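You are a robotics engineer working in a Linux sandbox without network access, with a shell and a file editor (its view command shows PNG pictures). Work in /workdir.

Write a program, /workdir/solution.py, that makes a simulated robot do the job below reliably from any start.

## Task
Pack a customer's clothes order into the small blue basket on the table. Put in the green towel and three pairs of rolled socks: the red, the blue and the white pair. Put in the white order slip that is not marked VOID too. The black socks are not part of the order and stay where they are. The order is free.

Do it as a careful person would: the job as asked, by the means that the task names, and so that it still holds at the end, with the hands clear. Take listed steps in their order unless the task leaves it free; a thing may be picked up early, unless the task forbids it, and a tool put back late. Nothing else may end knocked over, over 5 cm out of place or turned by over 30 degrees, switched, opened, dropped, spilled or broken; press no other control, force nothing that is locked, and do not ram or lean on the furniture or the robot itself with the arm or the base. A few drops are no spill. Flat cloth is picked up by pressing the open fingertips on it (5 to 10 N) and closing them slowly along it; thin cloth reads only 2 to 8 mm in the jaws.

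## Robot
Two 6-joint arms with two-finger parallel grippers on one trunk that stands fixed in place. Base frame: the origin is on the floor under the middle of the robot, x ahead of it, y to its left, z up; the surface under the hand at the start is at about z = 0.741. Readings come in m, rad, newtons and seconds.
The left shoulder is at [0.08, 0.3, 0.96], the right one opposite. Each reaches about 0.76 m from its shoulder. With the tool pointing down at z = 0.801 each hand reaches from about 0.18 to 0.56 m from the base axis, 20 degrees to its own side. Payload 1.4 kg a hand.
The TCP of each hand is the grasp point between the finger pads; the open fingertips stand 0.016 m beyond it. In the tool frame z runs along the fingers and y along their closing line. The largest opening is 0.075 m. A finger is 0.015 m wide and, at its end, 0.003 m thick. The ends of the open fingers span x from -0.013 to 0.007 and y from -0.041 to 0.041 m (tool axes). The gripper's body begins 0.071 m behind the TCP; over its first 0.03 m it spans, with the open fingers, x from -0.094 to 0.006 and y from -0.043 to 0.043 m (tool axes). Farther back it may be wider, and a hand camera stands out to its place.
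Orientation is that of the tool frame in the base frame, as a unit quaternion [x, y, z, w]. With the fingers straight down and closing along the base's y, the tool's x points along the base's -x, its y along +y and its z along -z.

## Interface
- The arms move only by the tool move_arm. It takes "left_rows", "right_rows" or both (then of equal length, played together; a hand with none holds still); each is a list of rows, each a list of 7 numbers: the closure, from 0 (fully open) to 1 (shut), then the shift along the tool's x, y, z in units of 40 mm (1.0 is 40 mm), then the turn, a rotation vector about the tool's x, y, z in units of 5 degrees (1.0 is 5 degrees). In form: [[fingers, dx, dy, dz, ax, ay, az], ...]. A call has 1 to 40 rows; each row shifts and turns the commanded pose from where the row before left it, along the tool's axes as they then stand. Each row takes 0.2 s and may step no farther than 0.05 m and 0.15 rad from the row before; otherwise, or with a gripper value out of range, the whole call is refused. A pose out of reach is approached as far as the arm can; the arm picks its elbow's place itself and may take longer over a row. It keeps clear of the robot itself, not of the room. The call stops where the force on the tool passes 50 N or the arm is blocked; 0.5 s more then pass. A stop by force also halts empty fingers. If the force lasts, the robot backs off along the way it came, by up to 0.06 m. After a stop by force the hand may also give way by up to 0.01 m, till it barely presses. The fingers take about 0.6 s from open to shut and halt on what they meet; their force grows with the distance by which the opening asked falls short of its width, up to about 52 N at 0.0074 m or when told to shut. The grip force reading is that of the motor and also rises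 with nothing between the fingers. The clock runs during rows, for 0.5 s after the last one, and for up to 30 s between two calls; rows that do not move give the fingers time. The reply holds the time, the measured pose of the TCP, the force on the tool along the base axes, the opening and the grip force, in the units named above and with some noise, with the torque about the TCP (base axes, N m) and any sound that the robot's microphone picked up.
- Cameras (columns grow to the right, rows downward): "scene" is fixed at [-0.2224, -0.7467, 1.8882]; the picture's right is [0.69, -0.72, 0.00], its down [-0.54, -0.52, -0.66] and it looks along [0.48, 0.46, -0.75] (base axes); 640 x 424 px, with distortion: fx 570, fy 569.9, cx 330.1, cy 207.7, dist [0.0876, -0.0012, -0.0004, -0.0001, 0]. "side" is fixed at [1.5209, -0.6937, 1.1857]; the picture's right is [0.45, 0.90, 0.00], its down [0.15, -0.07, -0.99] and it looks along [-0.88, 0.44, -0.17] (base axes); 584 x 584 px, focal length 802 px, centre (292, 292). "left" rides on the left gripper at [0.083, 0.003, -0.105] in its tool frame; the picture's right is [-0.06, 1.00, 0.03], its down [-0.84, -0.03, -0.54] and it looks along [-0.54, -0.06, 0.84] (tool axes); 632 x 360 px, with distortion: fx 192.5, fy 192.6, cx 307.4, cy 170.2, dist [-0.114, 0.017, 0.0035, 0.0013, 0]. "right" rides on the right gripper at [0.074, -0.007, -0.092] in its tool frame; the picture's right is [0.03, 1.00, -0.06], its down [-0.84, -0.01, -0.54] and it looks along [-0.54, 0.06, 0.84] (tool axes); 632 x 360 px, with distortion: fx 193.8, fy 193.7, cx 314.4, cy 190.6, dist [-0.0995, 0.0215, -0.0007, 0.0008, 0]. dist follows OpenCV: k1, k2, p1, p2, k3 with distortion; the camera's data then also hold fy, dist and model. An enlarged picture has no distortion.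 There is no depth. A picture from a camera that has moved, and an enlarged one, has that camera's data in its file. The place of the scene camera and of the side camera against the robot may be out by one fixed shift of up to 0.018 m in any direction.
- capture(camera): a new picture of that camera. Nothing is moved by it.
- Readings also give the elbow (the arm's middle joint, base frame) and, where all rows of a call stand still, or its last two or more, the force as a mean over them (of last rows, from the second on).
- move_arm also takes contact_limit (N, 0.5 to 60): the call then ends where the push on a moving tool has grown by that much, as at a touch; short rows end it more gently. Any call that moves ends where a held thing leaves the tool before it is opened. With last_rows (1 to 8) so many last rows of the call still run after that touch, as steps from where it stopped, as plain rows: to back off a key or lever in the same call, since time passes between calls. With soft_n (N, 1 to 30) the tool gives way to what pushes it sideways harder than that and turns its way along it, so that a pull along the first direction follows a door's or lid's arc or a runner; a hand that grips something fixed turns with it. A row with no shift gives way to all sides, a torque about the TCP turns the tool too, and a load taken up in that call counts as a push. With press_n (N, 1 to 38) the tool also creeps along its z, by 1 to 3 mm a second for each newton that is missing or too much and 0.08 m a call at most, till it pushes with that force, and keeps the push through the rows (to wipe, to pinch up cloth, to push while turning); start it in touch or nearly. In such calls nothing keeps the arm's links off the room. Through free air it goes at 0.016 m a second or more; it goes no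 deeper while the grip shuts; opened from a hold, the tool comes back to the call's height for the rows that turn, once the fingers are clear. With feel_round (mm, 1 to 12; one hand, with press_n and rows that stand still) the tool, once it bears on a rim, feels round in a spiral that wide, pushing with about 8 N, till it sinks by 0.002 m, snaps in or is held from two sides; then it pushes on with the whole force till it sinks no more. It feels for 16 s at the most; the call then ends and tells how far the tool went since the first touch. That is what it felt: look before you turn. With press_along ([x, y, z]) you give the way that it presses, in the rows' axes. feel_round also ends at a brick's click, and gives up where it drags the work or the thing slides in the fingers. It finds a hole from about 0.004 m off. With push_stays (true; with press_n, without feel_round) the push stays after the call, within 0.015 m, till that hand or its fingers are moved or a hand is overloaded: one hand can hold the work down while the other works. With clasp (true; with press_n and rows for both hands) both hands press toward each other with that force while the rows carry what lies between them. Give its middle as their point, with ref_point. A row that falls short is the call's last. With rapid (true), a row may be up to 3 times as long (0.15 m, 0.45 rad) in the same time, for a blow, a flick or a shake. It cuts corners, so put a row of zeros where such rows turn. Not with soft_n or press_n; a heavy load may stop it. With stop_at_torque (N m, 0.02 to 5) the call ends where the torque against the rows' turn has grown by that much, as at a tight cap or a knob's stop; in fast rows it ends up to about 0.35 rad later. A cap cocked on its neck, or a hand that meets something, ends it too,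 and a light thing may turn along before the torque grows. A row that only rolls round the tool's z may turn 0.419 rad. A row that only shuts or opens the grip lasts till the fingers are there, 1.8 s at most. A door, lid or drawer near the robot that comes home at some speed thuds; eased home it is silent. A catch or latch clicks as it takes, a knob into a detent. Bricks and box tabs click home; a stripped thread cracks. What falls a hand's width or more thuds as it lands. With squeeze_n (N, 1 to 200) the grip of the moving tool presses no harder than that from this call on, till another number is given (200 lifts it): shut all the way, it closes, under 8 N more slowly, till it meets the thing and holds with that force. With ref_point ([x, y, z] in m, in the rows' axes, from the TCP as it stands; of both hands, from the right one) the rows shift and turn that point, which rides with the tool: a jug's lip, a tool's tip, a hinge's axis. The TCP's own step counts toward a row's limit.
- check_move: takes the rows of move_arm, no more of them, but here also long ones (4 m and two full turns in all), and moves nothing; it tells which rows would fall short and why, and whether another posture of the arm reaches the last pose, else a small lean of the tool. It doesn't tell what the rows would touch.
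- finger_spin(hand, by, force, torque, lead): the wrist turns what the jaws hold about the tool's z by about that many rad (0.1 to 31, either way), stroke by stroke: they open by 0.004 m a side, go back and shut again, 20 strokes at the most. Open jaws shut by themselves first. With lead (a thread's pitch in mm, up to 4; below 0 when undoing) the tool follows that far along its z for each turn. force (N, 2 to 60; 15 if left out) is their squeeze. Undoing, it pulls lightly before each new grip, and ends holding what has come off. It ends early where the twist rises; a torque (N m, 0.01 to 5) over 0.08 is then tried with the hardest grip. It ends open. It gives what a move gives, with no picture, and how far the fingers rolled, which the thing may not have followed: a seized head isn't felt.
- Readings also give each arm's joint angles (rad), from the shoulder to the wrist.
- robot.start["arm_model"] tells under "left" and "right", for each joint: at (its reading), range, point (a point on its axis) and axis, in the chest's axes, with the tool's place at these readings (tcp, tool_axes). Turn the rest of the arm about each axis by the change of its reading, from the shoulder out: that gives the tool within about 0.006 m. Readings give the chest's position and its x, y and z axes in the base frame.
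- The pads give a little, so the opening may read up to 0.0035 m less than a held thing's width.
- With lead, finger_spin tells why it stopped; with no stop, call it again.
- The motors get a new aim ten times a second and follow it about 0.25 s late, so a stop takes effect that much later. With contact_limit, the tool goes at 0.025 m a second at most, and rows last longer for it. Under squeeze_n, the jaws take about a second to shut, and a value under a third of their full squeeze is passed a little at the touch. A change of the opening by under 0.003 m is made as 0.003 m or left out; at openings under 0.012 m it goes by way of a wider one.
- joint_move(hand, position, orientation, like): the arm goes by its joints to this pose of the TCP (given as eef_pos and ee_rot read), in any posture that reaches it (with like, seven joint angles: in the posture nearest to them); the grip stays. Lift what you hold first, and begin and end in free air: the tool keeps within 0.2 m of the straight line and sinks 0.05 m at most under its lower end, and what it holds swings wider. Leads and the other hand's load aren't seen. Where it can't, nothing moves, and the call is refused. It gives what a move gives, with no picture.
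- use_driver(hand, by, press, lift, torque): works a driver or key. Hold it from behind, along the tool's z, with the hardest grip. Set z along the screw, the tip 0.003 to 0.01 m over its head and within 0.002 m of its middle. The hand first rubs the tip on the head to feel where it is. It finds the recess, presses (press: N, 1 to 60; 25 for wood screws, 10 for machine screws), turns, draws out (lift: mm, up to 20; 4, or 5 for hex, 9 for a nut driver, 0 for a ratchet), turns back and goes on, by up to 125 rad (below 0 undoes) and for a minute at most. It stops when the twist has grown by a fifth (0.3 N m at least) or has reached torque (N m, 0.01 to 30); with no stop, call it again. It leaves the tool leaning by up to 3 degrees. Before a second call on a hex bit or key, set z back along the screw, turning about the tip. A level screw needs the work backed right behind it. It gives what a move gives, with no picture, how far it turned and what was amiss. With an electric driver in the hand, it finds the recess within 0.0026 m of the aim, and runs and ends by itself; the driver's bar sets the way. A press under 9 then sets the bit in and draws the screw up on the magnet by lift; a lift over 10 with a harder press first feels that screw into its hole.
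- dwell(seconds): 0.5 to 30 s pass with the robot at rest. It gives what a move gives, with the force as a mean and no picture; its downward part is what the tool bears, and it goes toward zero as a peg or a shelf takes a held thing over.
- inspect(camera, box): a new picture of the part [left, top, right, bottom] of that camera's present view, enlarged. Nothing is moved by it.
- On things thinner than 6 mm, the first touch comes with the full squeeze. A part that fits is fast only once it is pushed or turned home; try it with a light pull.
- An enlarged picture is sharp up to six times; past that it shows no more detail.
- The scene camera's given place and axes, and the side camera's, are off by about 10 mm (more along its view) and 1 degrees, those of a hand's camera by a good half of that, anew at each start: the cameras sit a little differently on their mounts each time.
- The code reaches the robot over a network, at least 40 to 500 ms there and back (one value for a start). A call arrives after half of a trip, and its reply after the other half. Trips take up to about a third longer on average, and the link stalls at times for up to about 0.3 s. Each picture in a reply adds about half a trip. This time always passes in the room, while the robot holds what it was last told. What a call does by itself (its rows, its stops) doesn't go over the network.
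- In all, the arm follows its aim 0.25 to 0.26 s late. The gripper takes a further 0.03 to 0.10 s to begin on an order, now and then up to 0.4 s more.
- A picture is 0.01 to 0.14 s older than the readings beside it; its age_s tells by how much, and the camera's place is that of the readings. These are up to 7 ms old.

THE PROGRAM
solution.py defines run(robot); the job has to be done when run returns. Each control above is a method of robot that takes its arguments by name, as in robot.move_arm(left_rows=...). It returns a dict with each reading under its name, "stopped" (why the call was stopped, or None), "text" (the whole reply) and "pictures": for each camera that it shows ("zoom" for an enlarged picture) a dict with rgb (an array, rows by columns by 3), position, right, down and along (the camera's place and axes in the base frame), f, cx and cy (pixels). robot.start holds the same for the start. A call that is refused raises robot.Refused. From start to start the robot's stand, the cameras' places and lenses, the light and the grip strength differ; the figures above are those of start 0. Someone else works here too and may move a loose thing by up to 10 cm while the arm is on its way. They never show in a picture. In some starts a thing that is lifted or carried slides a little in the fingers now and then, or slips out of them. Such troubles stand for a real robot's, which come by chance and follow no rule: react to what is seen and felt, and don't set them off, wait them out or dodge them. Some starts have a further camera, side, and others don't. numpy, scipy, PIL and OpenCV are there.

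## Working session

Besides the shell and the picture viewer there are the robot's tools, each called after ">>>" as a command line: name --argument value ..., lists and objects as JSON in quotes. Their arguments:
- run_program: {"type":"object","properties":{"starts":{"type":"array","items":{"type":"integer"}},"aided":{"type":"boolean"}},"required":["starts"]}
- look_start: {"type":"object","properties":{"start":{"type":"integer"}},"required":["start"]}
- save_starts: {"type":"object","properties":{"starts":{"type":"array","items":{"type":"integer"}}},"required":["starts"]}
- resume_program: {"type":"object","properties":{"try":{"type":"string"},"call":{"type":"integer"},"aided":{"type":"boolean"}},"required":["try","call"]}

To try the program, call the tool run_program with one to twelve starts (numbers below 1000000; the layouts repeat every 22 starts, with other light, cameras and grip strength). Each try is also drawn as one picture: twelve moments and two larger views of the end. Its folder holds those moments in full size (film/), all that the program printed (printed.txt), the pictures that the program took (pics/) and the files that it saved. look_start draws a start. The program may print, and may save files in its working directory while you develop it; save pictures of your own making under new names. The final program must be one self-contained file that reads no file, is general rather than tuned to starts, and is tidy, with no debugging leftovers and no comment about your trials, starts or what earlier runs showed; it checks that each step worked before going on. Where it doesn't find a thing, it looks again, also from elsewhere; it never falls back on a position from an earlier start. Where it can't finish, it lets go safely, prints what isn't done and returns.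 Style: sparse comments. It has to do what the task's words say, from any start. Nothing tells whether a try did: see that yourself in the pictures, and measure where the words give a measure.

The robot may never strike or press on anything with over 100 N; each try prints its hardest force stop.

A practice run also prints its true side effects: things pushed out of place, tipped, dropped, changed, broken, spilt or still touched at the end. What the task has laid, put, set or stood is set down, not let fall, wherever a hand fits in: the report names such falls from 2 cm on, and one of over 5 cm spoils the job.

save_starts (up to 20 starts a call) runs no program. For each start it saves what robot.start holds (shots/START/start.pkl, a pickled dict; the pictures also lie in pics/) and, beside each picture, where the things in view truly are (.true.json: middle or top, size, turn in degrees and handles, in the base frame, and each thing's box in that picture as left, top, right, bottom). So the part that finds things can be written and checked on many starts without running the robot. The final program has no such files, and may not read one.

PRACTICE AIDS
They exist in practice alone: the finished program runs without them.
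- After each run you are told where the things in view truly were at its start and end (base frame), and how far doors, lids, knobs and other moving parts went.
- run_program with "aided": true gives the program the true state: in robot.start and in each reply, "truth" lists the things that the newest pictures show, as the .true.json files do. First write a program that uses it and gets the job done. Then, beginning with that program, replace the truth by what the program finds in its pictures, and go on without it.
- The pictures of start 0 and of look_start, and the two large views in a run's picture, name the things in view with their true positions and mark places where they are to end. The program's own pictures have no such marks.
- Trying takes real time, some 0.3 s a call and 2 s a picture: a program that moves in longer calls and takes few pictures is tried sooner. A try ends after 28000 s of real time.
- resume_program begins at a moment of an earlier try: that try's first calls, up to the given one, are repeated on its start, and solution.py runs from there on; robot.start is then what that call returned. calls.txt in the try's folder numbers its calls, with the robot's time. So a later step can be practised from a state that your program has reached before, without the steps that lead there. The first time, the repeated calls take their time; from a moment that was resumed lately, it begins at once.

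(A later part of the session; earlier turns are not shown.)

```bash
cd /workdir && ls && cat src/a_arm.py
```

```text
an.py
an2.py
cs.py
devdraw.py
e1.py
e2.py
e3.py
e4.py
lib0.py
mont.py
pics
runs
shots
solution.py
src
start0
t1.py
t2.py
t3.py
tr.py
v
"""Packs the order slip, three pairs of socks and the green towel into the blue basket.

A hand pose is [x, y, z, lean, side, roll]: the TCP, the fingers' lean away from the
shoulder, their lean out of the arm's plane, and the turn about their own direction.
"""
import itertools

import cv2
import numpy as np
from scipy.optimize import least_squares
from scipy.spatial.transform import Rotation

DOWN = np.diag([-1.0, 1.0, -1.0])
UP = np.array([0, 0, 1.0, 0, 0, 0])
OPEN = 0.075
TIP = 0.016


def turn(axes, angles):
    return Rotation.from_euler(axes, angles).as_matrix()


def spin(vector):
    return Rotation.from_rotvec(vector).as_matrix()


def about_z(angle):
    return spin(np.multiply.outer(angle, [0, 0, 1.0]))


def norm(v):
    return np.linalg.norm(v, axis=-1)


def unit(v):
    return v / np.maximum(norm(v), 1e-9)[..., None]


def circle(count):
    angle = np.arange(count) * 2 * np.pi / count
    return np.c_[np.cos(angle), np.sin(angle)]


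def grid(*values):
    return np.array(list(itertools.product(*values)), float)


class Arm:
    """One arm with its camera. Poses are true ones; `error` maps them to the readings."""

    def __init__(self, robot, name):
        self.robot, self.name = robot, name
        self.sign = 1 if name == "left" else -1
        model = robot.start["arm_model"][name]
        points, axes = np.array(model["point"]), np.array(model["tool_axes"])
        wrist = points[6] + axes[2] * ((points[5] - points[6]) @ axes[2])
        self.hand = axes @ (model["tcp"] - wrist)
        self.base = np.r_[points[0, :2], points[1, 2]] + robot.start["chest position"]
        self.crank = norm((points[1] - points[0])[:2])
        self.links = norm(np.diff([points[1], points[3], points[4], wrist], axis=0))
        # Six joint offsets, a shift of the arm, and a turn and a shift of its camera.
        self.error = np.zeros(15)
        self.sigma = np.repeat([0.012, 0.035, 0.004, 0.01, 0.008], [2, 4, 3, 3, 3])
        self.home = self.inverse(np.r_[self.base + [0.34, 0, -0.08], 0, 0, 0])
        self.read(robot.start)
        self.opening = OPEN
        self.pitch_sum = model["at"][4] + self.joints[2] + self.joints[3]
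        self.pitch_limit, self.roll_limit = model["range"][4][1], model["range"][6][1]
        picture = robot.start["pictures"][name]
        self.lens_axes = self.read_axes.T @ picture_axes(picture)
        self.lens = self.read_axes.T @ (picture["position"] - self.read_tcp)

    def read(self, reply):
        self.read_tcp = np.array(reply[self.name + "_eef_pos"])
        self.read_axes = Rotation.from_quat(reply[self.name + "_ee_rot"]).as_matrix()
        self.width = reply[self.name + "_gripper_width"]
        self.joints = self.inverse(self.pose_of(self.read_tcp, self.read_axes))

    def pose_of(self, tcp, axes):
        wrist = tcp - axes @ self.hand - self.base
        local = about_z(-np.arctan2(wrist[..., 1], wrist[..., 0])) @ axes @ DOWN
        return np.concatenate([tcp, Rotation.from_matrix(local).as_euler("YXZ") * [-1, 1, 1]], -1)

    def beyond_forearm(self, angles):
        """The tool's axes and the way from the forearm's end to the TCP, in the arm's plane."""
        axes = turn("YXZ", angles * [-1, 1, 1]) @ DOWN
        lean = angles[..., 0]
        return axes, axes @ self.hand + self.links[2] * np.stack([np.sin(lean), 0 * lean, -np.cos(lean)], -1)

    def inverse(self, pose):
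        """Heading, slopes of the upper arm and the forearm, and the three wrist angles."""
        way = self.beyond_forearm(pose[..., 3:])[1].T
        x, y, z = (pose[..., :3] - self.base).T
        ahead = np.sqrt(np.maximum(x * x + y * y - way[1] ** 2, 1e-6))
        out, up = ahead - way[0] - self.crank, z - way[2]
        span, slope = np.hypot(out, up), np.arctan2(out, up)
        a, b = self.links[:2]
        upper = slope - np.arccos(np.clip((a * a + span ** 2 - b * b) / (2 * a * span), -1, 1))
        fore = slope + np.arccos(np.clip((b * b + span ** 2 - a * a) / (2 * b * span), -1, 1))
        heading = np.arctan2(y, x) - np.arctan2(way[1], ahead)
        return np.concatenate([np.stack([heading, upper, fore], -1), pose[..., 3:]], -1)

    def forward(self, joints):
        """TCP, tool axes, elbow and the forearm's end."""
        axes, way = self.beyond_forearm(joints[..., 3:])
        plane = about_z(joints[..., 0])
        upper, fore = (np.stack([np.sin(a), 0 * a, np.cos(a)], -1) for a in joints.T[1:3])
        elbow = self.links[0] * upper + [self.crank, 0, 0]
        end = elbow + self.links[1] * fore
        tcp, elbow, end = (self.base + (plane @ p[..., None])[..., 0] for p in (end + way, elbow, end))
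        return tcp, plane @ axes, elbow, end

    def offsets(self):
        """What the joints and the TCP are off by; in the middle of the reach the readings place the TCP well."""
        e = self.error
        angles = np.array([e[0], e[1], e[1] + e[2], -e[1:4].sum(), e[4], e[5]])
        read, turned = self.forward(np.array([self.home, self.home + angles]))[0]
        return angles, e[6:9] + read - turned

    def joints_for(self, pose):
        angles, shift = self.offsets()
        return self.inverse(pose - np.r_[shift, 0, 0, 0]) - angles

    def frame(self, joints):
        angles, shift = self.offsets()
        tcp, axes = self.forward(joints + angles)[:2]
        return tcp + shift, axes

    def camera(self, joints, play):
        tcp, axes = self.frame(joints + np.r_[0, 0, 0, play])
        tilt, tips = spin(self.error[9:12]), np.array([0, 0, TIP])
        return tcp + axes @ (tips + tilt @ (self.lens - tips) + self.error[12:]), axes @ tilt @ self.lens_axes

    @property
    def pose(self):
        return self.pose_of(*self.frame(self.joints))

    def reaches(self, pose, spare=0.0):
        _, upper, fore, lean, side, roll = self.joints_for(pose).T
        return ((fore - upper > 0.42 + 2 * spare) & (fore - upper < 2.6) & (abs(side) < 1.2)
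                & (abs(self.pitch_sum - fore - lean) < self.pitch_limit - 0.06 - spare)
                & (abs(roll) < self.roll_limit - 0.04 - spare))

    def leaned(self, poses):
        """The poses with the least extra lean that brings them into reach."""
        poses = np.atleast_2d(poses)
        tries = poses[:, None] + np.outer(np.arange(0, 1.7, 0.02), [0, 0, 0, 1, 0, 0])
        fits = self.reaches(tries.reshape(-1, 6)).reshape(len(poses), -1)
        return tries[np.arange(len(poses)), fits.argmax(1)]

    def path(self, stops, step=0.03):
        """Poses, one for each row, through the stops."""
        def pace(poses):
            d = np.diff(poses, axis=0)
            return np.r_[0, np.cumsum(np.maximum(norm(d[:, :3]) / step, norm(d[:, 3:]) / 0.1) + 1e-6)]

        poses = np.array(stops)
        for density in (3, 1):
            at = pace(poses)
            new = np.linspace(0, at[-1], int(np.ceil(at[-1] * density)) + 1)
            poses = self.leaned(np.stack([np.interp(new, at, column) for column in poses.T], 1))
        return poses[1:]

    def body(self, poses, opening):
        """Balls that cover the hand and the forearm, the two fingertips first."""
        w = opening / 2
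        pairs = [(-0.003, w + 0.002, 0.006, 0.01), (-0.02, w + 0.002, -0.025, 0.024),
                 (0, w + 0.02, -0.058, 0.012), (-0.045, w + 0.02, -0.058, 0.012),
                 (-0.088, w + 0.012, -0.058, 0.012), (0, 0.04, -0.072, 0.012), (-0.085, 0.04, -0.072, 0.012)]
        balls = [(x, s * y, z, r) for x, y, z, r in pairs for s in (1, -1)]
        balls += [(-0.045, 0, z, 0.036) for z in (-0.1, -0.14, -0.18)]
        balls = np.array(balls + [(0.085, 0, -0.117, 0.02), (0.05, 0, -0.12, 0.012), (0.02, 0, -0.12, 0.012)])
        joints = self.inverse(poses)
        tcp, axes, elbow, end = self.forward(joints)
        heading, lean = joints[:, 0], joints[:, 3]
        out = np.c_[np.cos(heading) * np.cos(lean), np.sin(heading) * np.cos(lean), np.sin(lean)]
        links = [end + (elbow - end) * part for part in (0, 0.2, 0.4, 0.6)] + [tcp - axes @ self.hand + 0.07 * out]
        centres = np.concatenate([tcp[:, None] + balls[:, :3] @ axes.transpose(0, 2, 1), np.stack(links, 1)], 1)
        return centres, np.r_[balls[:, 3], [0.042] * len(links)]

    def send(self, rows, **options):
        reply = self.robot.move_arm(**{self.name + "_rows": np.array(rows, float).tolist()}, **options)
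        self.read(reply)
        return not reply["stopped"] and "out of reach" not in reply["text"]

    def follow(self, poses, **options):
        """True if the hand went through all the poses without being stopped."""
        tcp, axes, rows = self.read_tcp, self.read_axes, []
        for next_tcp, next_axes in zip(*self.forward(self.joints_for(poses))[:2]):
            rotation = Rotation.from_matrix(axes.T @ next_axes).as_rotvec()
            parts = int(max(norm(next_tcp - tcp) / 0.048, norm(rotation) / 0.145)) + 1
            for _ in range(parts):
                shift = axes.T @ (next_tcp - tcp) / parts
                rows.append([1 - self.opening / OPEN, *shift / 0.04, *np.degrees(rotation) / parts / 5])
                axes = axes @ spin(rotation / parts)
            tcp = next_tcp
        return all(self.send(rows[i:i + 40], **options) for i in range(0, len(rows), 40))

    def move(self, *stops, step=0.03, **options):
        return self.follow(self.path([self.pose, *stops], step), **options)

    def settle(self, goal, within=0.003):
        for _ in range(3):
            off = self.pose - goal
            if norm(off[:3]) < within and norm(off[3:]) < 3 * within:
                break
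            self.move(goal)

    def grip(self, opening, rows=1, wait=0, **options):
        widths = np.r_[np.linspace(min(self.width, OPEN), opening, rows + 1)[1:], [opening] * wait]
        self.opening = opening
        return self.send([[np.clip(1 - w / OPEN, 0, 1), 0, 0, 0, 0, 0, 0] for w in widths], **options)
```

```bash
cd /workdir && cat src/b_see.py
```

```text
def picture_axes(picture):
    return Rotation.from_matrix(np.c_[picture["right"], picture["down"], picture["along"]]).as_matrix()


class FixedCamera:
    joints = None

    def __init__(self, robot, name):
        picture = robot.start["pictures"][name]
        self.name, self.place, self.axes = name, np.array(picture["position"]), picture_axes(picture)
        self.error = np.zeros(6)
        self.sigma = np.repeat([0.017, 0.017], 3)

    def camera(self, joints, play):
        return self.place + self.error[:3], spin(self.error[3:]) @ self.axes


def morph(mask, operation, size):
    disc = cv2.getStructuringElement(cv2.MORPH_ELLIPSE, (size, size))
    return cv2.morphologyEx(mask.astype(np.uint8), operation, disc)


def contours(mask):
    found = cv2.findContours(mask.astype(np.uint8), cv2.RETR_LIST, cv2.CHAIN_APPROX_NONE)[0]
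    outer = [c[:, 0] for c in found if cv2.contourArea(c, oriented=True) < -20]
    return sorted(outer, key=cv2.contourArea, reverse=True)


def sample(image, pixels, outside=0):
    pixels = pixels.astype(np.float32)
    if pixels.ndim == 2:
        return sample(image, pixels[None], outside)[0]
    return cv2.remap(image.astype(np.float32), pixels, None, cv2.INTER_LINEAR, borderValue=outside)


class View:
    """A white-balanced picture, with the state of the arm or stand that its camera is on."""

    def __init__(self, picture, rig):
        self.rig, self.joints = rig, rig.joints
        self.focal = np.array([picture["f"], picture.get("fy", picture["f"])])
        self.middle = np.array([picture["cx"], picture["cy"]]) - 0.5
        self.dist = np.array(picture.get("dist", np.zeros(5)), float)
        self.error, self.sigma = np.zeros(3), np.full(3, 0.008)
        rgb = cv2.GaussianBlur(np.asarray(picture["rgb"], np.float32) / 255, (0, 0), 0.7)
        for tint in (0.35, 0.15):
            few = rgb[::4, ::4].reshape(-1, 3)
            top = few.max(1)
            grey = few[(top > 0.2) & (top < 0.92) & (top - few.min(1) < tint * top)]
            if len(grey) > 300:
                rgb /= np.median(grey / grey.mean(1, keepdims=True), 0)
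        self.rgb = rgb
        self.hue, self.saturation, self.value = cv2.split(cv2.cvtColor(rgb, cv2.COLOR_RGB2HSV))
        self.hidden = np.ones(self.hue.shape, np.uint8)
        self.hidden[4:-4, 4:-4] = 0
        if isinstance(rig, Arm):
            self.hide_fingers(rig)

    def camera(self):
        return self.rig.camera(self.joints, self.error)

    def pixels(self, points):
        place, axes = self.camera()
        local = (points - place) @ axes
        x, y = (local[..., i] / np.maximum(local[..., 2], 1e-3) for i in (0, 1))
        k1, k2, p1, p2, k3 = self.dist
        shrink = np.minimum(1, 3.5 / np.hypot(x, y + 1e-9))
        x, y = x * shrink, y * shrink
        r2 = x * x + y * y
        radial = 1 + r2 * (k1 + r2 * (k2 + r2 * k3)) + 2 * (p1 * y + p2 * x)
        return np.stack([x * radial + p2 * r2, y * radial + p1 * r2], -1) * self.focal + self.middle

    def rays(self, pixels):
        flat = ((pixels - self.middle) / self.focal).reshape(-1, 1, 2)
        flat = cv2.undistortPointsIter(flat, np.eye(3), self.dist, None, None, (cv2.TERM_CRITERIA_COUNT, 30, 0))
        return unit(np.c_[flat[:, 0], np.ones(len(flat))])

    def on_level(self, pixels, z):
        place, axes = self.camera()
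        rays = self.rays(pixels) @ axes.T
        return place[:2] + rays[:, :2] * (z - place[2]) / np.minimum(rays[:, 2:], -0.05)

    def cover(self, points, margin):
        mask = np.zeros_like(self.hidden)
        hull = cv2.convexHull(np.clip(self.pixels(points), -3000, 3000).astype(np.int32))
        return morph(cv2.fillConvexPoly(mask, hull, 1), cv2.MORPH_DILATE, 2 * margin + 1)

    def hide_fingers(self, arm):
        tcp, axes = arm.frame(arm.joints)
        w = arm.width / 2
        finger = np.r_[grid([0.007, -0.013], [w, w + 0.003], [TIP]), grid([0.007, -0.094], [w, w + 0.028], [-0.06])]
        for part in (finger, finger * [1, -1, 1], grid([0.007, -0.094], [-0.05, 0.05], [-0.055, -0.11])):
            self.hidden |= self.cover(tcp + part @ axes.T, 9)

    def colour(self, name):
        hue, saturation, value = self.hue, self.saturation, self.value
        if name == "red":
            return ((hue > 328) | (hue < 13)) & (saturation > 0.55) & (value > 0.08)
        if name in ("blue", "basket"):
            return (hue > 182) & (hue < 245) & (saturation > 0.45) & (value > 0.08)
        if name == "towel":
            return (hue > 105) & (hue < 178) & (saturation > 0.14) & (saturation < 0.75) & (value > 0.15)
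        if name == "black":
            return value < 0.13
        return (saturation < 0.3) & (value > 0.3)

    def tangents(self, outline):
        """Normals of planes through the camera that touch the outline where it isn't hidden."""
        rays = self.rays(outline)
        along = unit(rays.mean(0))
        right = unit(np.cross([0, 1, 0], along))
        across = circle(24) @ np.array([right, np.cross(along, right)])
        reach = rays @ across.T / (rays @ along)[:, None]
        seen = sample(self.hidden, outline, 1)[reach.argmax(0)] == 0
        return unit(across - np.outer(reach.max(0), along))[seen]


def find_lens(arm, views):
    """Corrects the camera's place on the hand by where its open fingertips show."""
    brightest = np.max([view.value for view in views], 0)
    view = views[0]
    tips = np.array([[0.007, y, TIP - 0.001] for y in (-0.0395, 0.0395)])
    tcp, axes = arm.frame(view.joints)
    found = []
    for u, v in view.pixels(tcp + tips @ axes.T).astype(int):
        window = brightest[v - 35:v + 70, u - 40:u + 40]
        dark, light = np.percentile(window[-25:], 15), np.median(window[:35])
        parts = [c for c in contours(window < (dark + light) / 2) if c[:, 1].max() == len(window) - 1]
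        if not parts or parts[0][:, 1].min() == 0:
            return
        finger = parts[0]
        found.append(finger[finger[:, 1] <= finger[:, 1].min() + 1].mean(0) + [u - 40, v - 36])
    rays = view.rays(np.array(found)) @ arm.lens_axes.T
    across = np.eye(3) - rays[:, :, None] * rays[:, None]
    lens = np.linalg.solve(across.sum(0), (across @ tips[..., None]).sum(0))[:, 0]
    if norm(lens - arm.lens) < 0.035 and norm(across[0] @ (lens - tips[0])) < 0.003:
        arm.lens = lens
        arm.sigma[12:] = 0.002


class Thing:
    """A convex shape on the table. `error` is how it differs from its first sighting and usual size."""

    def __init__(self, name, centre, yaw=0.0):
        self.name, self.first = name, np.r_[centre, yaw]
        self.error = np.zeros(6)
        self.sigma = np.array([0.2, 0.2, 1, 0.1, 0.01, 0.04])
        if name == "basket":
            self.usual = np.array([0.18, 0.18, 0.2])
            rings = [(0.98, 1), (1, 0.96), (FOOT, 0)]
            self.shape = np.concatenate([np.c_[circle(72) * r, np.full(72, z)] for r, z in rings])
        elif name in ("slip", "towel"):
            self.usual = np.array([0.06, 0.0425, 0.001] if name == "slip" else [0.152, 0.152, 0.01])
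            self.shape = grid([-1, 1], [-1, 1], [1])
        else:
            self.usual = np.array([0.042, 0.036, 0.052])
            self.sigma[4] = 0.02
            ball = np.concatenate([np.c_[circle(32) * np.cos(a), np.full(32, np.sin(a))]
                                   for a in np.linspace(-1.5, 1.5, 15)])
            self.shape = ball / np.linalg.norm(ball, 2.5, axis=1)[:, None] * [1, 1, 0.5] + [0, 0, 0.5]

    @property
    def centre(self):
        return self.first[:2] + self.error[:2]

    @property
    def yaw(self):
        return self.first[2] + self.error[2]

    @property
    def size(self):
        """Half length, half width and height."""
        scale, long, high = self.error[3:]
        return self.usual * np.exp(scale + np.array([long, -long, high]))

    def points(self, table):
        c, s = np.cos(self.yaw), np.sin(self.yaw)
        return self.shape * self.size @ np.array([[c, s, 0], [-s, c, 0], [0, 0, 1]]) + np.r_[self.centre, table]


class Table:
    def __init__(self, guess):
        self.guess, self.error, self.sigma = guess, np.zeros(1), np.array([0.2])

    @property
    def z(self):
        return self.guess + self.error[0]


def misfit(sightings, table):
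    """By how many pixels each sighting (view, thing, tangents) misses its thing."""
    cameras = {view: view.camera() for view in {s[0] for s in sightings}}
    shapes = {thing: thing.points(table.z) for thing in {s[1] for s in sightings}}
    return [(unit(shapes[thing] - cameras[view][0]) @ (cameras[view][1] @ tangents.T)).max(0) * view.focal[0]
            for view, thing, tangents in sightings]


def adjust(free, sightings, table, tolerances=(6, 1.5)):
    """Fits the errors of the free things, views, cameras and table to the sightings."""
    sigma = np.concatenate([item.sigma for item in free])
    cuts = np.cumsum([len(item.sigma) for item in free])[:-1]

    def residuals(x, tolerance):
        for item, error in zip(free, np.split(x * sigma, cuts)):
            item.error = error
        miss = np.concatenate(misfit(sightings, table)) / tolerance
        return np.r_[np.sign(miss) * np.sqrt(np.log1p(miss * miss)) * 0.7, x]

    x = np.concatenate([item.error for item in free]) / sigma
    for tolerance in tolerances:
        x = least_squares(residuals, x, args=(tolerance,), ftol=1e-3, max_nfev=30).x
    residuals(x, 1)


FOOT = 0.72
CELL = 0.002
CORNER = np.array([0.1, -0.9])
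PLAN = CORNER + CELL * np.stack(np.meshgrid(np.arange(330), np.arange(900)), -1)


def at_height(xy, z):
    return np.concatenate([xy, np.full(xy.shape[:-1] + (1,), z)], -1)


def box_of(points):
    """Centre, length, width and heading of the smallest rectangle round the points."""
    centre, (a, b), angle = cv2.minAreaRect((points * 1000).astype(np.float32))
    return np.array(centre) / 1000, max(a, b) / 1000, min(a, b) / 1000, np.radians(angle + 90 * (b > a))


class Patch:
    """A patch in a view's plan at height z."""

    def __init__(self, view, contour, z):
        self.view, self.z, self.score = view, z, 0.0
        self.rim = CORNER + CELL * contour
        self.area = cv2.contourArea(contour) * CELL ** 2
        self.solidity = cv2.contourArea(contour) / cv2.contourArea(cv2.convexHull(contour))
        self.centre, self.length, self.width, self.yaw = box_of(self.rim)
        self.fill = self.area / (self.length * self.width)
        self.shown = 1 - self.read(view.hidden, self.rim, 1).mean()

    def read(self, image, points, outside=0):
        return sample(image, self.view.pixels(at_height(points, self.z)), outside)

    def tangents(self):
        return self.view.tangents(self.view.pixels(at_height(self.rim, self.z)))

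    def contrast(self, image):
        """How much brighter it is just inside the rim than outside, along most of the rim."""
        out = unit(self.rim - self.centre) * 0.005
        ratio = (self.read(image, self.rim - out) + 0.03) / (self.read(image, self.rim + out, 1) + 0.03)
        return np.percentile(np.log(ratio), [15, 30, 50]).mean()

    def roundness(self):
        """Near 1 for the outline of a sock roll."""
        if not (0.045 < self.width < 0.105 and 0.06 < self.length < 0.135):
            return 0.0
        return np.exp(-((self.fill - 0.82) / 0.09) ** 2 - (max(0.97 - self.solidity, 0) / 0.08) ** 2
                      - ((self.width - 0.075) / 0.025) ** 2)

    def squareness(self):
        """Near 1 for the outline of a flat slip."""
        if not (0.06 < self.width < 0.115 and 0.09 < self.length < 0.165):
            return 0.0
        return np.exp(-(max(0.94 - self.fill, 0) / 0.07) ** 2 - ((self.length / self.width - 1.41) / 0.3) ** 2)

    def sharpen(self, image):
        """Replaces the rim of a bright rectangle by the crossings of its four edges."""
        axes = about_z(self.yaw)[:2, :2].T
        across, lines = np.linspace(-0.012, 0.008, 81), []
        for normal, along, depth, half in ((axes[0], axes[1], self.length, self.width),
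                                           (axes[1], axes[0], self.width, self.length)):
            for side in (normal, -normal):
                feet = self.centre + side * depth / 2 + np.outer(np.linspace(-0.38, 0.38, 30) * half, along)
                fall = -np.gradient(self.read(image, feet[:, None] + np.outer(across, side)), axis=1)
                weight = np.maximum(fall - 0.5 * fall.max(1, keepdims=True), 1e-9)
                edge = feet + np.outer(weight @ across / weight.sum(1), side)
                edge = edge[self.read(self.view.hidden, edge, 1) == 0]
                if len(edge) < 10:
                    return
                dx, dy, x, y = cv2.fitLine((edge * 1000).astype(np.float32), cv2.DIST_L1, 0, 0.01, 0.001)[:, 0]
                lines.append([dy, -dx, (dy * x - dx * y) / 1000])
        pairs = np.array(list(itertools.product(lines[:2], lines[2:])), float)
        self.rim = np.linalg.solve(pairs[..., :2], pairs[..., 2:])[..., 0]

    def is_stamped(self):
        """The VOID stamp is bold and dark; the order's print is faint."""
        inside = grid(*[np.linspace(-0.4, 0.4, 40) * side for side in (self.length, self.width)])
        inside = self.centre + inside @ about_z(self.yaw)[:2, :2].T
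        paper = self.read(self.view.rgb[..., 0], inside)[self.read(self.view.hidden, inside, 1) == 0]
        return len(paper) > 0 and np.mean(paper < 0.5 * np.percentile(paper, 80)) > 0.05


def patches(view, name, table):
    """What could be the named thing in this view, the likeliest first."""
    z = table + {"slip": 0.001, "towel": 0.01}.get(name, 0.026)
    pixels = view.pixels(at_height(PLAN, z))
    found = []
    if name in ("slip", "white"):
        white = view.rgb.min(2)
        plan = sample(white * (view.saturation < 0.35), pixels)
        for level in np.geomspace(0.2, 0.95, 20):
            mask = morph(morph(plan > level, cv2.MORPH_CLOSE, 5), cv2.MORPH_OPEN, 11)
            for contour in contours(mask):
                if 0.002 < cv2.contourArea(contour) * CELL ** 2 < 0.018:
                    patch = Patch(view, contour, z)
                    likeness = patch.squareness() if name == "slip" else patch.roundness()
                    patch.score = likeness * patch.contrast(white) * 2.5 * patch.shown
                    found.append(patch)
    else:
        plan = morph(sample(view.colour(name), pixels) > 0.5, cv2.MORPH_CLOSE, 3)
        for contour in contours(morph(plan, cv2.MORPH_OPEN, 7 if name == "towel" else 15)):
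            patch = Patch(view, contour, z)
            if name == "towel":
                patch.score = min(patch.area / 0.03, 3) * (patch.length < 0.75)
            else:
                patch.score = patch.roundness() * patch.shown
            found.append(patch)
    distinct = []
    for patch in sorted(found, key=lambda p: -p.score):
        if patch.score > 0.2 and all(norm(patch.centre - other.centre) > 0.04 for other in distinct):
            distinct.append(patch)
    if name == "slip":
        distinct = [patch for patch in distinct if not patch.is_stamped()]
        for patch in distinct:
            patch.sharpen(white)
    return distinct


def basket_outline(view):
    blobs = contours(morph(view.colour("basket"), cv2.MORPH_CLOSE, 3))
    return blobs[0].astype(float) if blobs and cv2.contourArea(blobs[0]) > 3500 else None
```

```bash
cd /workdir && cat src/c_room.py && cat e4.py t2.py devdraw.py mont.py tr.py
```

```text
SOCKS = ("red", "blue", "white")
LOOSE = ("slip", *SOCKS, "black", "towel")


class Unfinished(Exception):
    pass


class Room:
    """What is known of the table and the things on it."""

    def __init__(self, robot):
        self.robot = robot
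        self.arms = [Arm(robot, "right"), Arm(robot, "left")]
        self.scene = FixedCamera(robot, "scene")
        self.table = self.basket = None
        self.things, self.views, self.sightings = {}, [], []

    def look(self, rig):
        return View(self.robot.capture(camera=rig.name)["pictures"][rig.name], rig)

    def basket_sightings(self, views, basket):
        outlines = [(view, basket_outline(view)) for view in views]
        sightings = [(view, basket, view.tangents(outline)) for view, outline in outlines if outline is not None]
        return [s for s in sightings if len(s[2]) >= 6]

    def find_basket(self, views):
        normal, aim = np.diag([0, 0, 0.01]), np.array([0, 0, 0.01 * (self.arms[0].base[2] - 0.15)])
        for view, _, tangents in (seen := self.basket_sightings(views, None)):
            place, axes = view.camera()
            ray = axes @ unit(view.rays(basket_outline(view)).mean(0))
            across = np.eye(3) - np.outer(ray, ray)
            normal, aim = normal + across, aim + across @ place
        if len(seen) < 2:
            return False
        middle = np.linalg.solve(normal, aim)
        self.basket, self.table = Thing("basket", middle[:2]), Table(middle[2] - 0.12)
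        sightings = self.basket_sightings(views, self.basket)
        adjust([self.basket, self.table, self.scene, *self.arms], sightings, self.table, (40, 6, 1.5))
        return np.median(abs(np.concatenate(misfit(sightings, self.table)))) < 3

    def candidates(self, view, name):
        """Patches like the named thing that lie in reach and outside the basket."""
        basket = view.cover(self.basket.points(self.table.z), 0)
        return [patch for patch in patches(view, name, self.table.z)
                if min(norm(patch.centre - arm.base[:2]) for arm in self.arms) < 0.72
                and (name == "towel" or patch.read(basket, patch.rim).mean() < 0.6)]

    def agree(self, views, name):
        """The patches at the place where the views best agree on the named thing."""
        found = [self.candidates(view, name) for view in views]
        groups = [[near[0] for some in found if (near := [p for p in some if norm(p.centre - seed.centre) < 0.08])]
                  for seed in itertools.chain(*found)]
        return sorted(max(groups, key=lambda group: sum(p.score for p in group), default=[]), key=lambda p: -p.score)

    def clear_tangents(self, patch):
        """A patch's tangents, less those where the basket may hide it."""
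        view = patch.view
        view.hidden, own = view.hidden | view.cover(self.basket.points(self.table.z), 5), view.hidden
        tangents = patch.tangents()
        view.hidden = own
        return tangents

    def calibrate(self, views):
        """Finds the things in the views and fits them together with the arms' and cameras' errors."""
        self.views, self.things = views, {}
        self.sightings = self.basket_sightings(views, self.basket)
        for name in LOOSE:
            if found := self.agree(views, name):
                self.things[name] = Thing(name, found[0].centre, found[0].yaw)
                self.sightings += [(patch.view, self.things[name], self.clear_tangents(patch)) for patch in found]
        self.refit()

    def refit(self):
        things = list(dict.fromkeys(s[1] for s in self.sightings))
        adjust([*things, self.table, self.scene, *self.arms, *self.views], self.sightings, self.table)


import pickle
def run(robot):
    S=robot.start;T=S['truth'];g=lambda n:[t for t in T if t['name']==n][0]
    B=np.array(g('small basket')['centre'][:2]);z0,top=g('small basket')['foot_top_z'];R=g('small basket')['size'][0]/2
    A={n:Arm(robot,n) for n in('right','left')};rec=[]
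    def cap(n):
        p=robot.capture(camera=n)['pictures'][n];rec.append((n,p,{k:(a.joints,a.width) for k,a in A.items()}))
    for a in A.values(): print(a.move([0.29,a.sign*0.42,1.03,0,0,-a.sign*0.55]),end=' ')
    for n in('scene','right','left'): cap(n)
    for n,a in A.items():
        s=a.sign
        near=B+unit(a.base[:2]-B)*0.14
        for P in ([*near,top+0.1,0.3,0,0],[B[0]-0.05,B[1]+s*(R+0.2),top+0.07,0,0,-s*1.2],[B[0]-0.06,B[1]+s*(R+0.17),top+0.04,0,0,s*1.1]):
            print(a.move(np.array(P)),end=' ');cap(n)
        a.move([0.29,a.sign*0.42,1.03,0,0,-a.sign*0.55])
    pickle.dump((S,rec),open('rec.pkl','wb'))
import pickle,sys,time
exec(''.join(open('src/'+f).read() for f in('a_arm.py','b_see.py','c_room.py')))
exec(open('devdraw.py').read())
from mont import mont
np.set_printoptions(precision=1,suppress=True,linewidth=200)
class Rb: pass
def load(d):
    S,rec=pickle.load(open(d+'/rec.pkl','rb'));r=Rb();r.start=S;room=Room(r)
    rigs={g.name:g for g in(*room.arms,room.scene)}
    def mk(e):
        n,p,st=e
        for k,(j,w) in st.items(): rigs[k].joints,rigs[k].width=j,w
        return View(p,rigs[n])
    for a in room.arms:
        l=a.lens.copy();v0=View(S['pictures'][a.name],a);find_lens(a,[v0]+[mk(e) for e in rec[:3] if e[0]==a.name]);print(a.name,'lens',1000*l,1000*a.lens,end=' ')
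    print()
    return S,room,[mk(e) for e in rec]
if __name__=='__main__':
  for d in sys.argv[1:]:
    t=time.time();S,room,V=load(d);T=tru(S['truth']);z0=T['basket']['foot_top_z'][0]
    ok=room.find_basket(V[:3]);print(d,ok,'dz %.0f'%(1000*(room.table.z-z0)),end=' ')
    room.calibrate(V[:3]);print('%.0f'%(1000*(room.table.z-z0)),list(room.things),end=' ')
    room.calibrate(V);print('%.0f'%(1000*(room.table.z-z0)),'time %.0f'%(time.time()-t))
    report(room,T)
    mont([draw(room,v) for v in V],3,'v/a.png')
def tru(T):
    d={}
    so=sorted([t for t in T if 'socks' in t['name']],key=lambda t:-t['centre'][1]);so[:2]=sorted(so[:2],key=lambda t:t['centre'][0])
    for n,t in zip(['red','blue','white','black'],so): d[n]=t
    for t in T:
        n={'order slip':'slip','green towel':'towel','small basket':'basket'}.get(t['name'])
        if n: d[n]=t
    return d
def report(room,T,print=print):
    M=misfit(room.sightings,room.table);s=''
    for n,t in [('basket',room.basket),*room.things.items()]:
        m=[x for x,g in zip(M,room.sightings) if g[1] is t]
        s+=' %s%s n%d e%.1f'%(n,(1000*(t.centre-(T[n]['centre'][:2] if n in T else 0))).round().astype(int),len(m),np.median(abs(np.concatenate(m))))
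    print('  ',s)
    print('   sizes',*[(t.size*[2000,2000,1000]).round().astype(int) for t in(room.basket,*room.things.values())],T['basket']['size'][1:] if 'basket' in T else '')
    print('   offs',*[np.degrees(a.error[:6]).round(1) for a in room.arms],'play',np.degrees(np.std([v.error for v in room.views],0)).round(1))
def draw(room,v,sightings=None):
    im=(np.clip(v.rgb[...,::-1],0,1)*255).astype(np.uint8).copy()
    cv2.drawContours(im,cv2.findContours(v.hidden,1,1)[0],-1,(255,0,255),1)
    for g in (room.sightings if sightings is None else sightings):
        if g[0] is v:
            P=g[1].points(room.table.z);px=v.pixels(P)
            cv2.polylines(im,[cv2.convexHull((np.clip(px,-2000,2000)*8).astype(np.int32))],True,(0,255,255),1,cv2.LINE_AA,3)
    return im
import cv2,numpy as np,sys
def mont(ims,cols,out,scale=1,labels=None):
    ims=[cv2.imread(i) if isinstance(i,str) else i for i in ims]
    h=max(i.shape[0] for i in ims);w=max(i.shape[1] for i in ims)
    rows=(len(ims)+cols-1)//cols
    M=np.zeros((rows*h,cols*w,3),np.uint8)
    for k,i in enumerate(ims):
        r,c=divmod(k,cols);M[r*h:r*h+i.shape[0],c*w:c*w+i.shape[1]]=i
        if labels: cv2.putText(M,str(labels[k]),(c*w+5,r*h+22),0,0.7,(0,255,255),2)
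    if scale!=1: M=cv2.resize(M,None,fx=scale,fy=scale,interpolation=cv2.INTER_AREA)
    cv2.imwrite(out,M)
if __name__=='__main__':
    import os
    mont(sys.argv[4:],int(sys.argv[2]),sys.argv[1],float(sys.argv[3]),[os.path.basename(f)[:-4] for f in sys.argv[4:]])
import json,glob,numpy as np
def truth(i):
    T={}
    for f in glob.glob(f'shots/{i}/pics/*.true.json'):
        for t in json.load(open(f))['things']: T[(t['name'],tuple(t['centre']))]=t
    return list(T.values())
if __name__=='__main__':
  for i in range(40):
    T=truth(i);s=str(i)
    for t in sorted(T,key=lambda t:(t['name'],t['centre'][1])):
        s+=' %s%s'%(t['name'].split()[-1][:2],t['centre'] if 'socks' not in t['name'] else t['centre'][:2])
        if 'size' in t: s+=str(t['size'])+str(t['foot_top_z'])
    print(s.replace(', ',','))
```

View /workdir/start0/pics/000_scene.png

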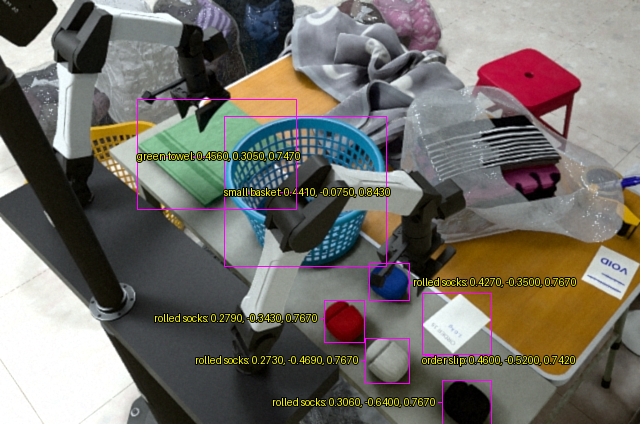

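View /workdir/start0/pics/000_side.png

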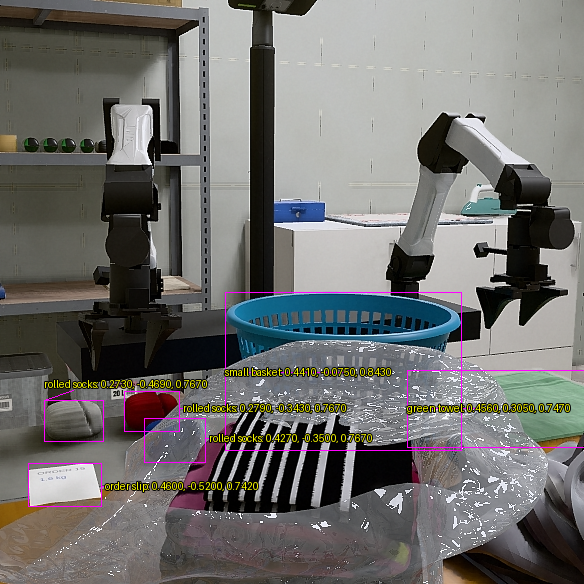

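```bash
cd /workdir && ls runs && cat lib0.py e3.py && python3 tr.py | head -5
```

```text
003_start0
004_start0
004_start15
004_start2
004_start9
005_start0
006_start0
007_start0
007_start1
007_start10
007_start11
007_start13
007_start15
007_start3
007_start5
007_start7
007_start8
import numpy as np, cv2, pickle
from scipy.spatial.transform import Rotation as Rot
np.set_printoptions(precision=4,suppress=True,linewidth=200)
import builtins
LOG=open('log.txt','w')
def print(*a): builtins.print(*a,file=LOG,flush=True)
DOWN=np.diag([-1.,1.,-1.])
def ori(yaw=0,tilt=0,az=None):
    # yaw of the hand, lean of the fingers toward azimuth az (degrees)
    az=yaw if az is None else az
    a=np.radians(az)
    return Rot.from_rotvec(np.radians(tilt)*np.array([np.sin(a),-np.cos(a),0])).as_matrix()@Rot.from_euler('z',yaw,degrees=True).as_matrix()@DOWN
class Arm:
    def __init__(s,robot,h):
        s.r=robot;s.h=h;s.read(robot.start);s.cp,s.cR=s.p.copy(),s.R.copy();s.g=float(np.clip(1-s.w/0.075,0,1))
        if robot.start[h+'_gripper_force']>8: s.g=1.
    def read(s,o):
        s.o=o;h=s.h;s.p=np.array(o[h+'_eef_pos']);s.R=Rot.from_quat(o[h+'_ee_rot']).as_matrix();s.w=o[h+'_gripper_width'];s.F=np.array(o[h+'_ft_force'])
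    def log(s,tag):
        o=s.o;h=s.h
        print(tag,'t',o['time_s'],'p',s.p,'err',s.p-s.cp,'rerr',np.degrees(Rot.from_matrix(s.R@s.cR.T).as_rotvec()).round(1),'F',s.F,'M',o[h+'_moment'],'w',s.w,'gf',o[h+'_gripper_force'],'stop',(o['stopped'] or '')[:90])
    def rows(s,rows,tag='',**k):
        o=s.r.move_arm(**{s.h+'_rows':[[float(x) for x in r] for r in rows]},**k);s.read(o);s.g=rows[-1][0];s.log(tag)
        if o['stopped'] or 'press_n' in k:
            s.cp=s.p.copy()
        x=' / '.join(l for l in o['text'].split('\n') if not l.startswith(('left_','right_','chest','time_s','left joints','right joints')))[:600]
        if x: print('   |',x)
        return o
    def go(s,p,R=None,g=None,step=0.03,hold=0,tag='go',**k):
        R=s.cR if R is None else R;g=s.g if g is None else g;p=np.array(p,float)
        rv=Rot.from_matrix(s.cR.T@R).as_rotvec();d=p-s.cp
        n=int(min(40-hold,max(1,np.ceil(np.linalg.norm(d)/step),np.ceil(np.linalg.norm(rv)/0.1))))
        rows=[];C=s.cR
        for i in range(n):
            rows.append([g,*(C.T@d/n/0.04),*(np.degrees(rv)/n/5)]);C=C@Rot.from_rotvec(rv/n).as_matrix()
        rows+=[[g,0,0,0,0,0,0]]*hold
        s.cp,s.cR=p,R
        return s.rows(rows,tag,**k)
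    def fix(s,p,R=None,n=2):
        for i in range(n):
            s.cp=s.p.copy()
            if R is not None: s.cR=s.R.copy()
            s.go(p,R,tag='fix')
def things(o,name): return [t for t in o['truth'] if t['name']==name] if isinstance(o['truth'],list) else [t for t in o['truth']['things'] if t['name']==name]

SH=[]
def shot(robot,cam,tag='',box=None):
    o=robot.capture(camera=cam) if box is None else robot.inspect(camera=cam,box=box)
    o['tag']=tag;o['cam']=cam;SH.append(o);return o
def dump(): pickle.dump(SH,open('shots.pkl','wb'))
def run(robot):
    S=robot.start
    b=Arm(robot,'left');cam=S['pictures']['side']
    p=np.array([0.33,0.25,1.0]);d=p+[0.04,0,0.1]-cam['position'];az=np.degrees(np.arctan2(-d[1],-d[0]))
    u=cam['cx']+cam['f']*(d@cam['right'])/(d@cam['along']);v=cam['cy']+cam['f']*(d@cam['down'])/(d@cam['along'])
    box=[int(u-100),int(v-130),min(584,int(u+100)),int(v+70)]
    for yaw,g in((az,0),(az,1),(az+90,0)):
        b.go(p,ori(yaw),g=g,hold=3);o=shot(robot,'side','geo',box);o['read']=b.o
    b.go([0.4,0.35,1.1],ori(0),tag='short')
    print(robot.check_move(left_rows=[[0,0,0,-4,0,0,0]]))
    a=Arm(robot,'right');o=S
    C=Rot.from_rotvec(np.radians([4,4.9,0])).as_matrix()
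    for roll,g,F in[(0,.25,7),(1.5,.25,7),(-1.5,.25,7),(3,.25,7),(-3,.25,7),(3,.25,14),(-3,.25,14),(2,.55,7),(-2,.55,7)]:
        sl=things(o,'order slip')[0];c=np.array(sl['centre']);c[2]=0.742
        k=np.array(sl['own_corners']);u=k[1]-k[2];u/=np.linalg.norm(u)
        yaw=np.degrees(np.arctan2(u[1],u[0]));R=C@ori(yaw)@Rot.from_euler('x',roll,degrees=True).as_matrix()
        p=c-0.02*u+[0.012,0.012,0]
        print('=====',roll,g,F)
        a.go(p+[0,0,0.06],R,g=g);a.fix(p+[0,0,0.045],n=1)
        a.go(p+[0,0,-0.005],step=0.005,contact_limit=6)
        a.rows([[g,0,0,0,0,0,0]]*8,'press',press_n=F)
        o=a.rows([[x,0,0,0,0,0,0] for x in np.linspace(g,1,14)]+[[1,0,0,0,0,0,0]]*2,'pinch',press_n=F)
        shot(robot,'right')
        o=a.go(a.cp+[0,0,0.06],step=0.01)
        t=things(o,'order slip')[0];print('RES',roll,g,F,a.w,t['centre'],t['top_z'],t['lies_open'])
        shot(robot,'right')
        o=a.go(a.cp,g=0.25,hold=3);o=a.go(a.cp+[0,0,0.05]);a.cp=a.p.copy()
        t=things(o,'order slip')[0];print('   after',t['centre'],t['top_z'],t['lies_open'])
    dump()
0 to[0.456,0.305,0.747] sl[0.46,-0.52,0.742] so[0.306,-0.64] so[0.273,-0.469] so[0.427,-0.35] so[0.279,-0.343] ba[0.441,-0.075,0.843][0.371,0.365,0.205][0.741,0.946]
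1 to[0.462,0.249,0.661] sl[0.43,-0.493,0.657] so[0.264,-0.439] so[0.408,-0.339] so[0.275,-0.325] ba[0.432,-0.092,0.75][0.339,0.334,0.187][0.656,0.843]
2 to[0.464,0.43,0.667] sl[0.506,-0.317,0.662] so[0.372,-0.433] so[0.334,-0.28] so[0.334,-0.165] so[0.468,-0.165] ba[0.468,0.085,0.758][0.348,0.343,0.193][0.662,0.854]
3 ba[0.837,-0.252,0.749] tr[0.812,-0.248,0.76] to[0.426,0.29,0.667] sl[0.511,-0.444,0.663] so[0.385,-0.567] so[0.338,-0.417] so[0.332,-0.304] so[0.464,-0.296] ba[0.45,-0.05,0.762][0.363,0.358,0.201][0.662,0.863] sc[0.827,-0.229,0.798]
4 ba[0.824,-0.305,0.769] jo[0.808,-0.295,0.753] ju[0.804,-0.308,0.726] tr[0.8,-0.298,0.782] ve[0.827,-0.299,0.807] to[0.478,0.301,0.686] sl[0.467,-0.457,0.681] so[0.323,-0.565] so[0.295,-0.407] so[0.439,-0.301] so[0.304,-0.291] ba[0.457,-0.048,0.784][0.375,0.37,0.207][0.681,0.888] sc[0.817,-0.28,0.821]
```

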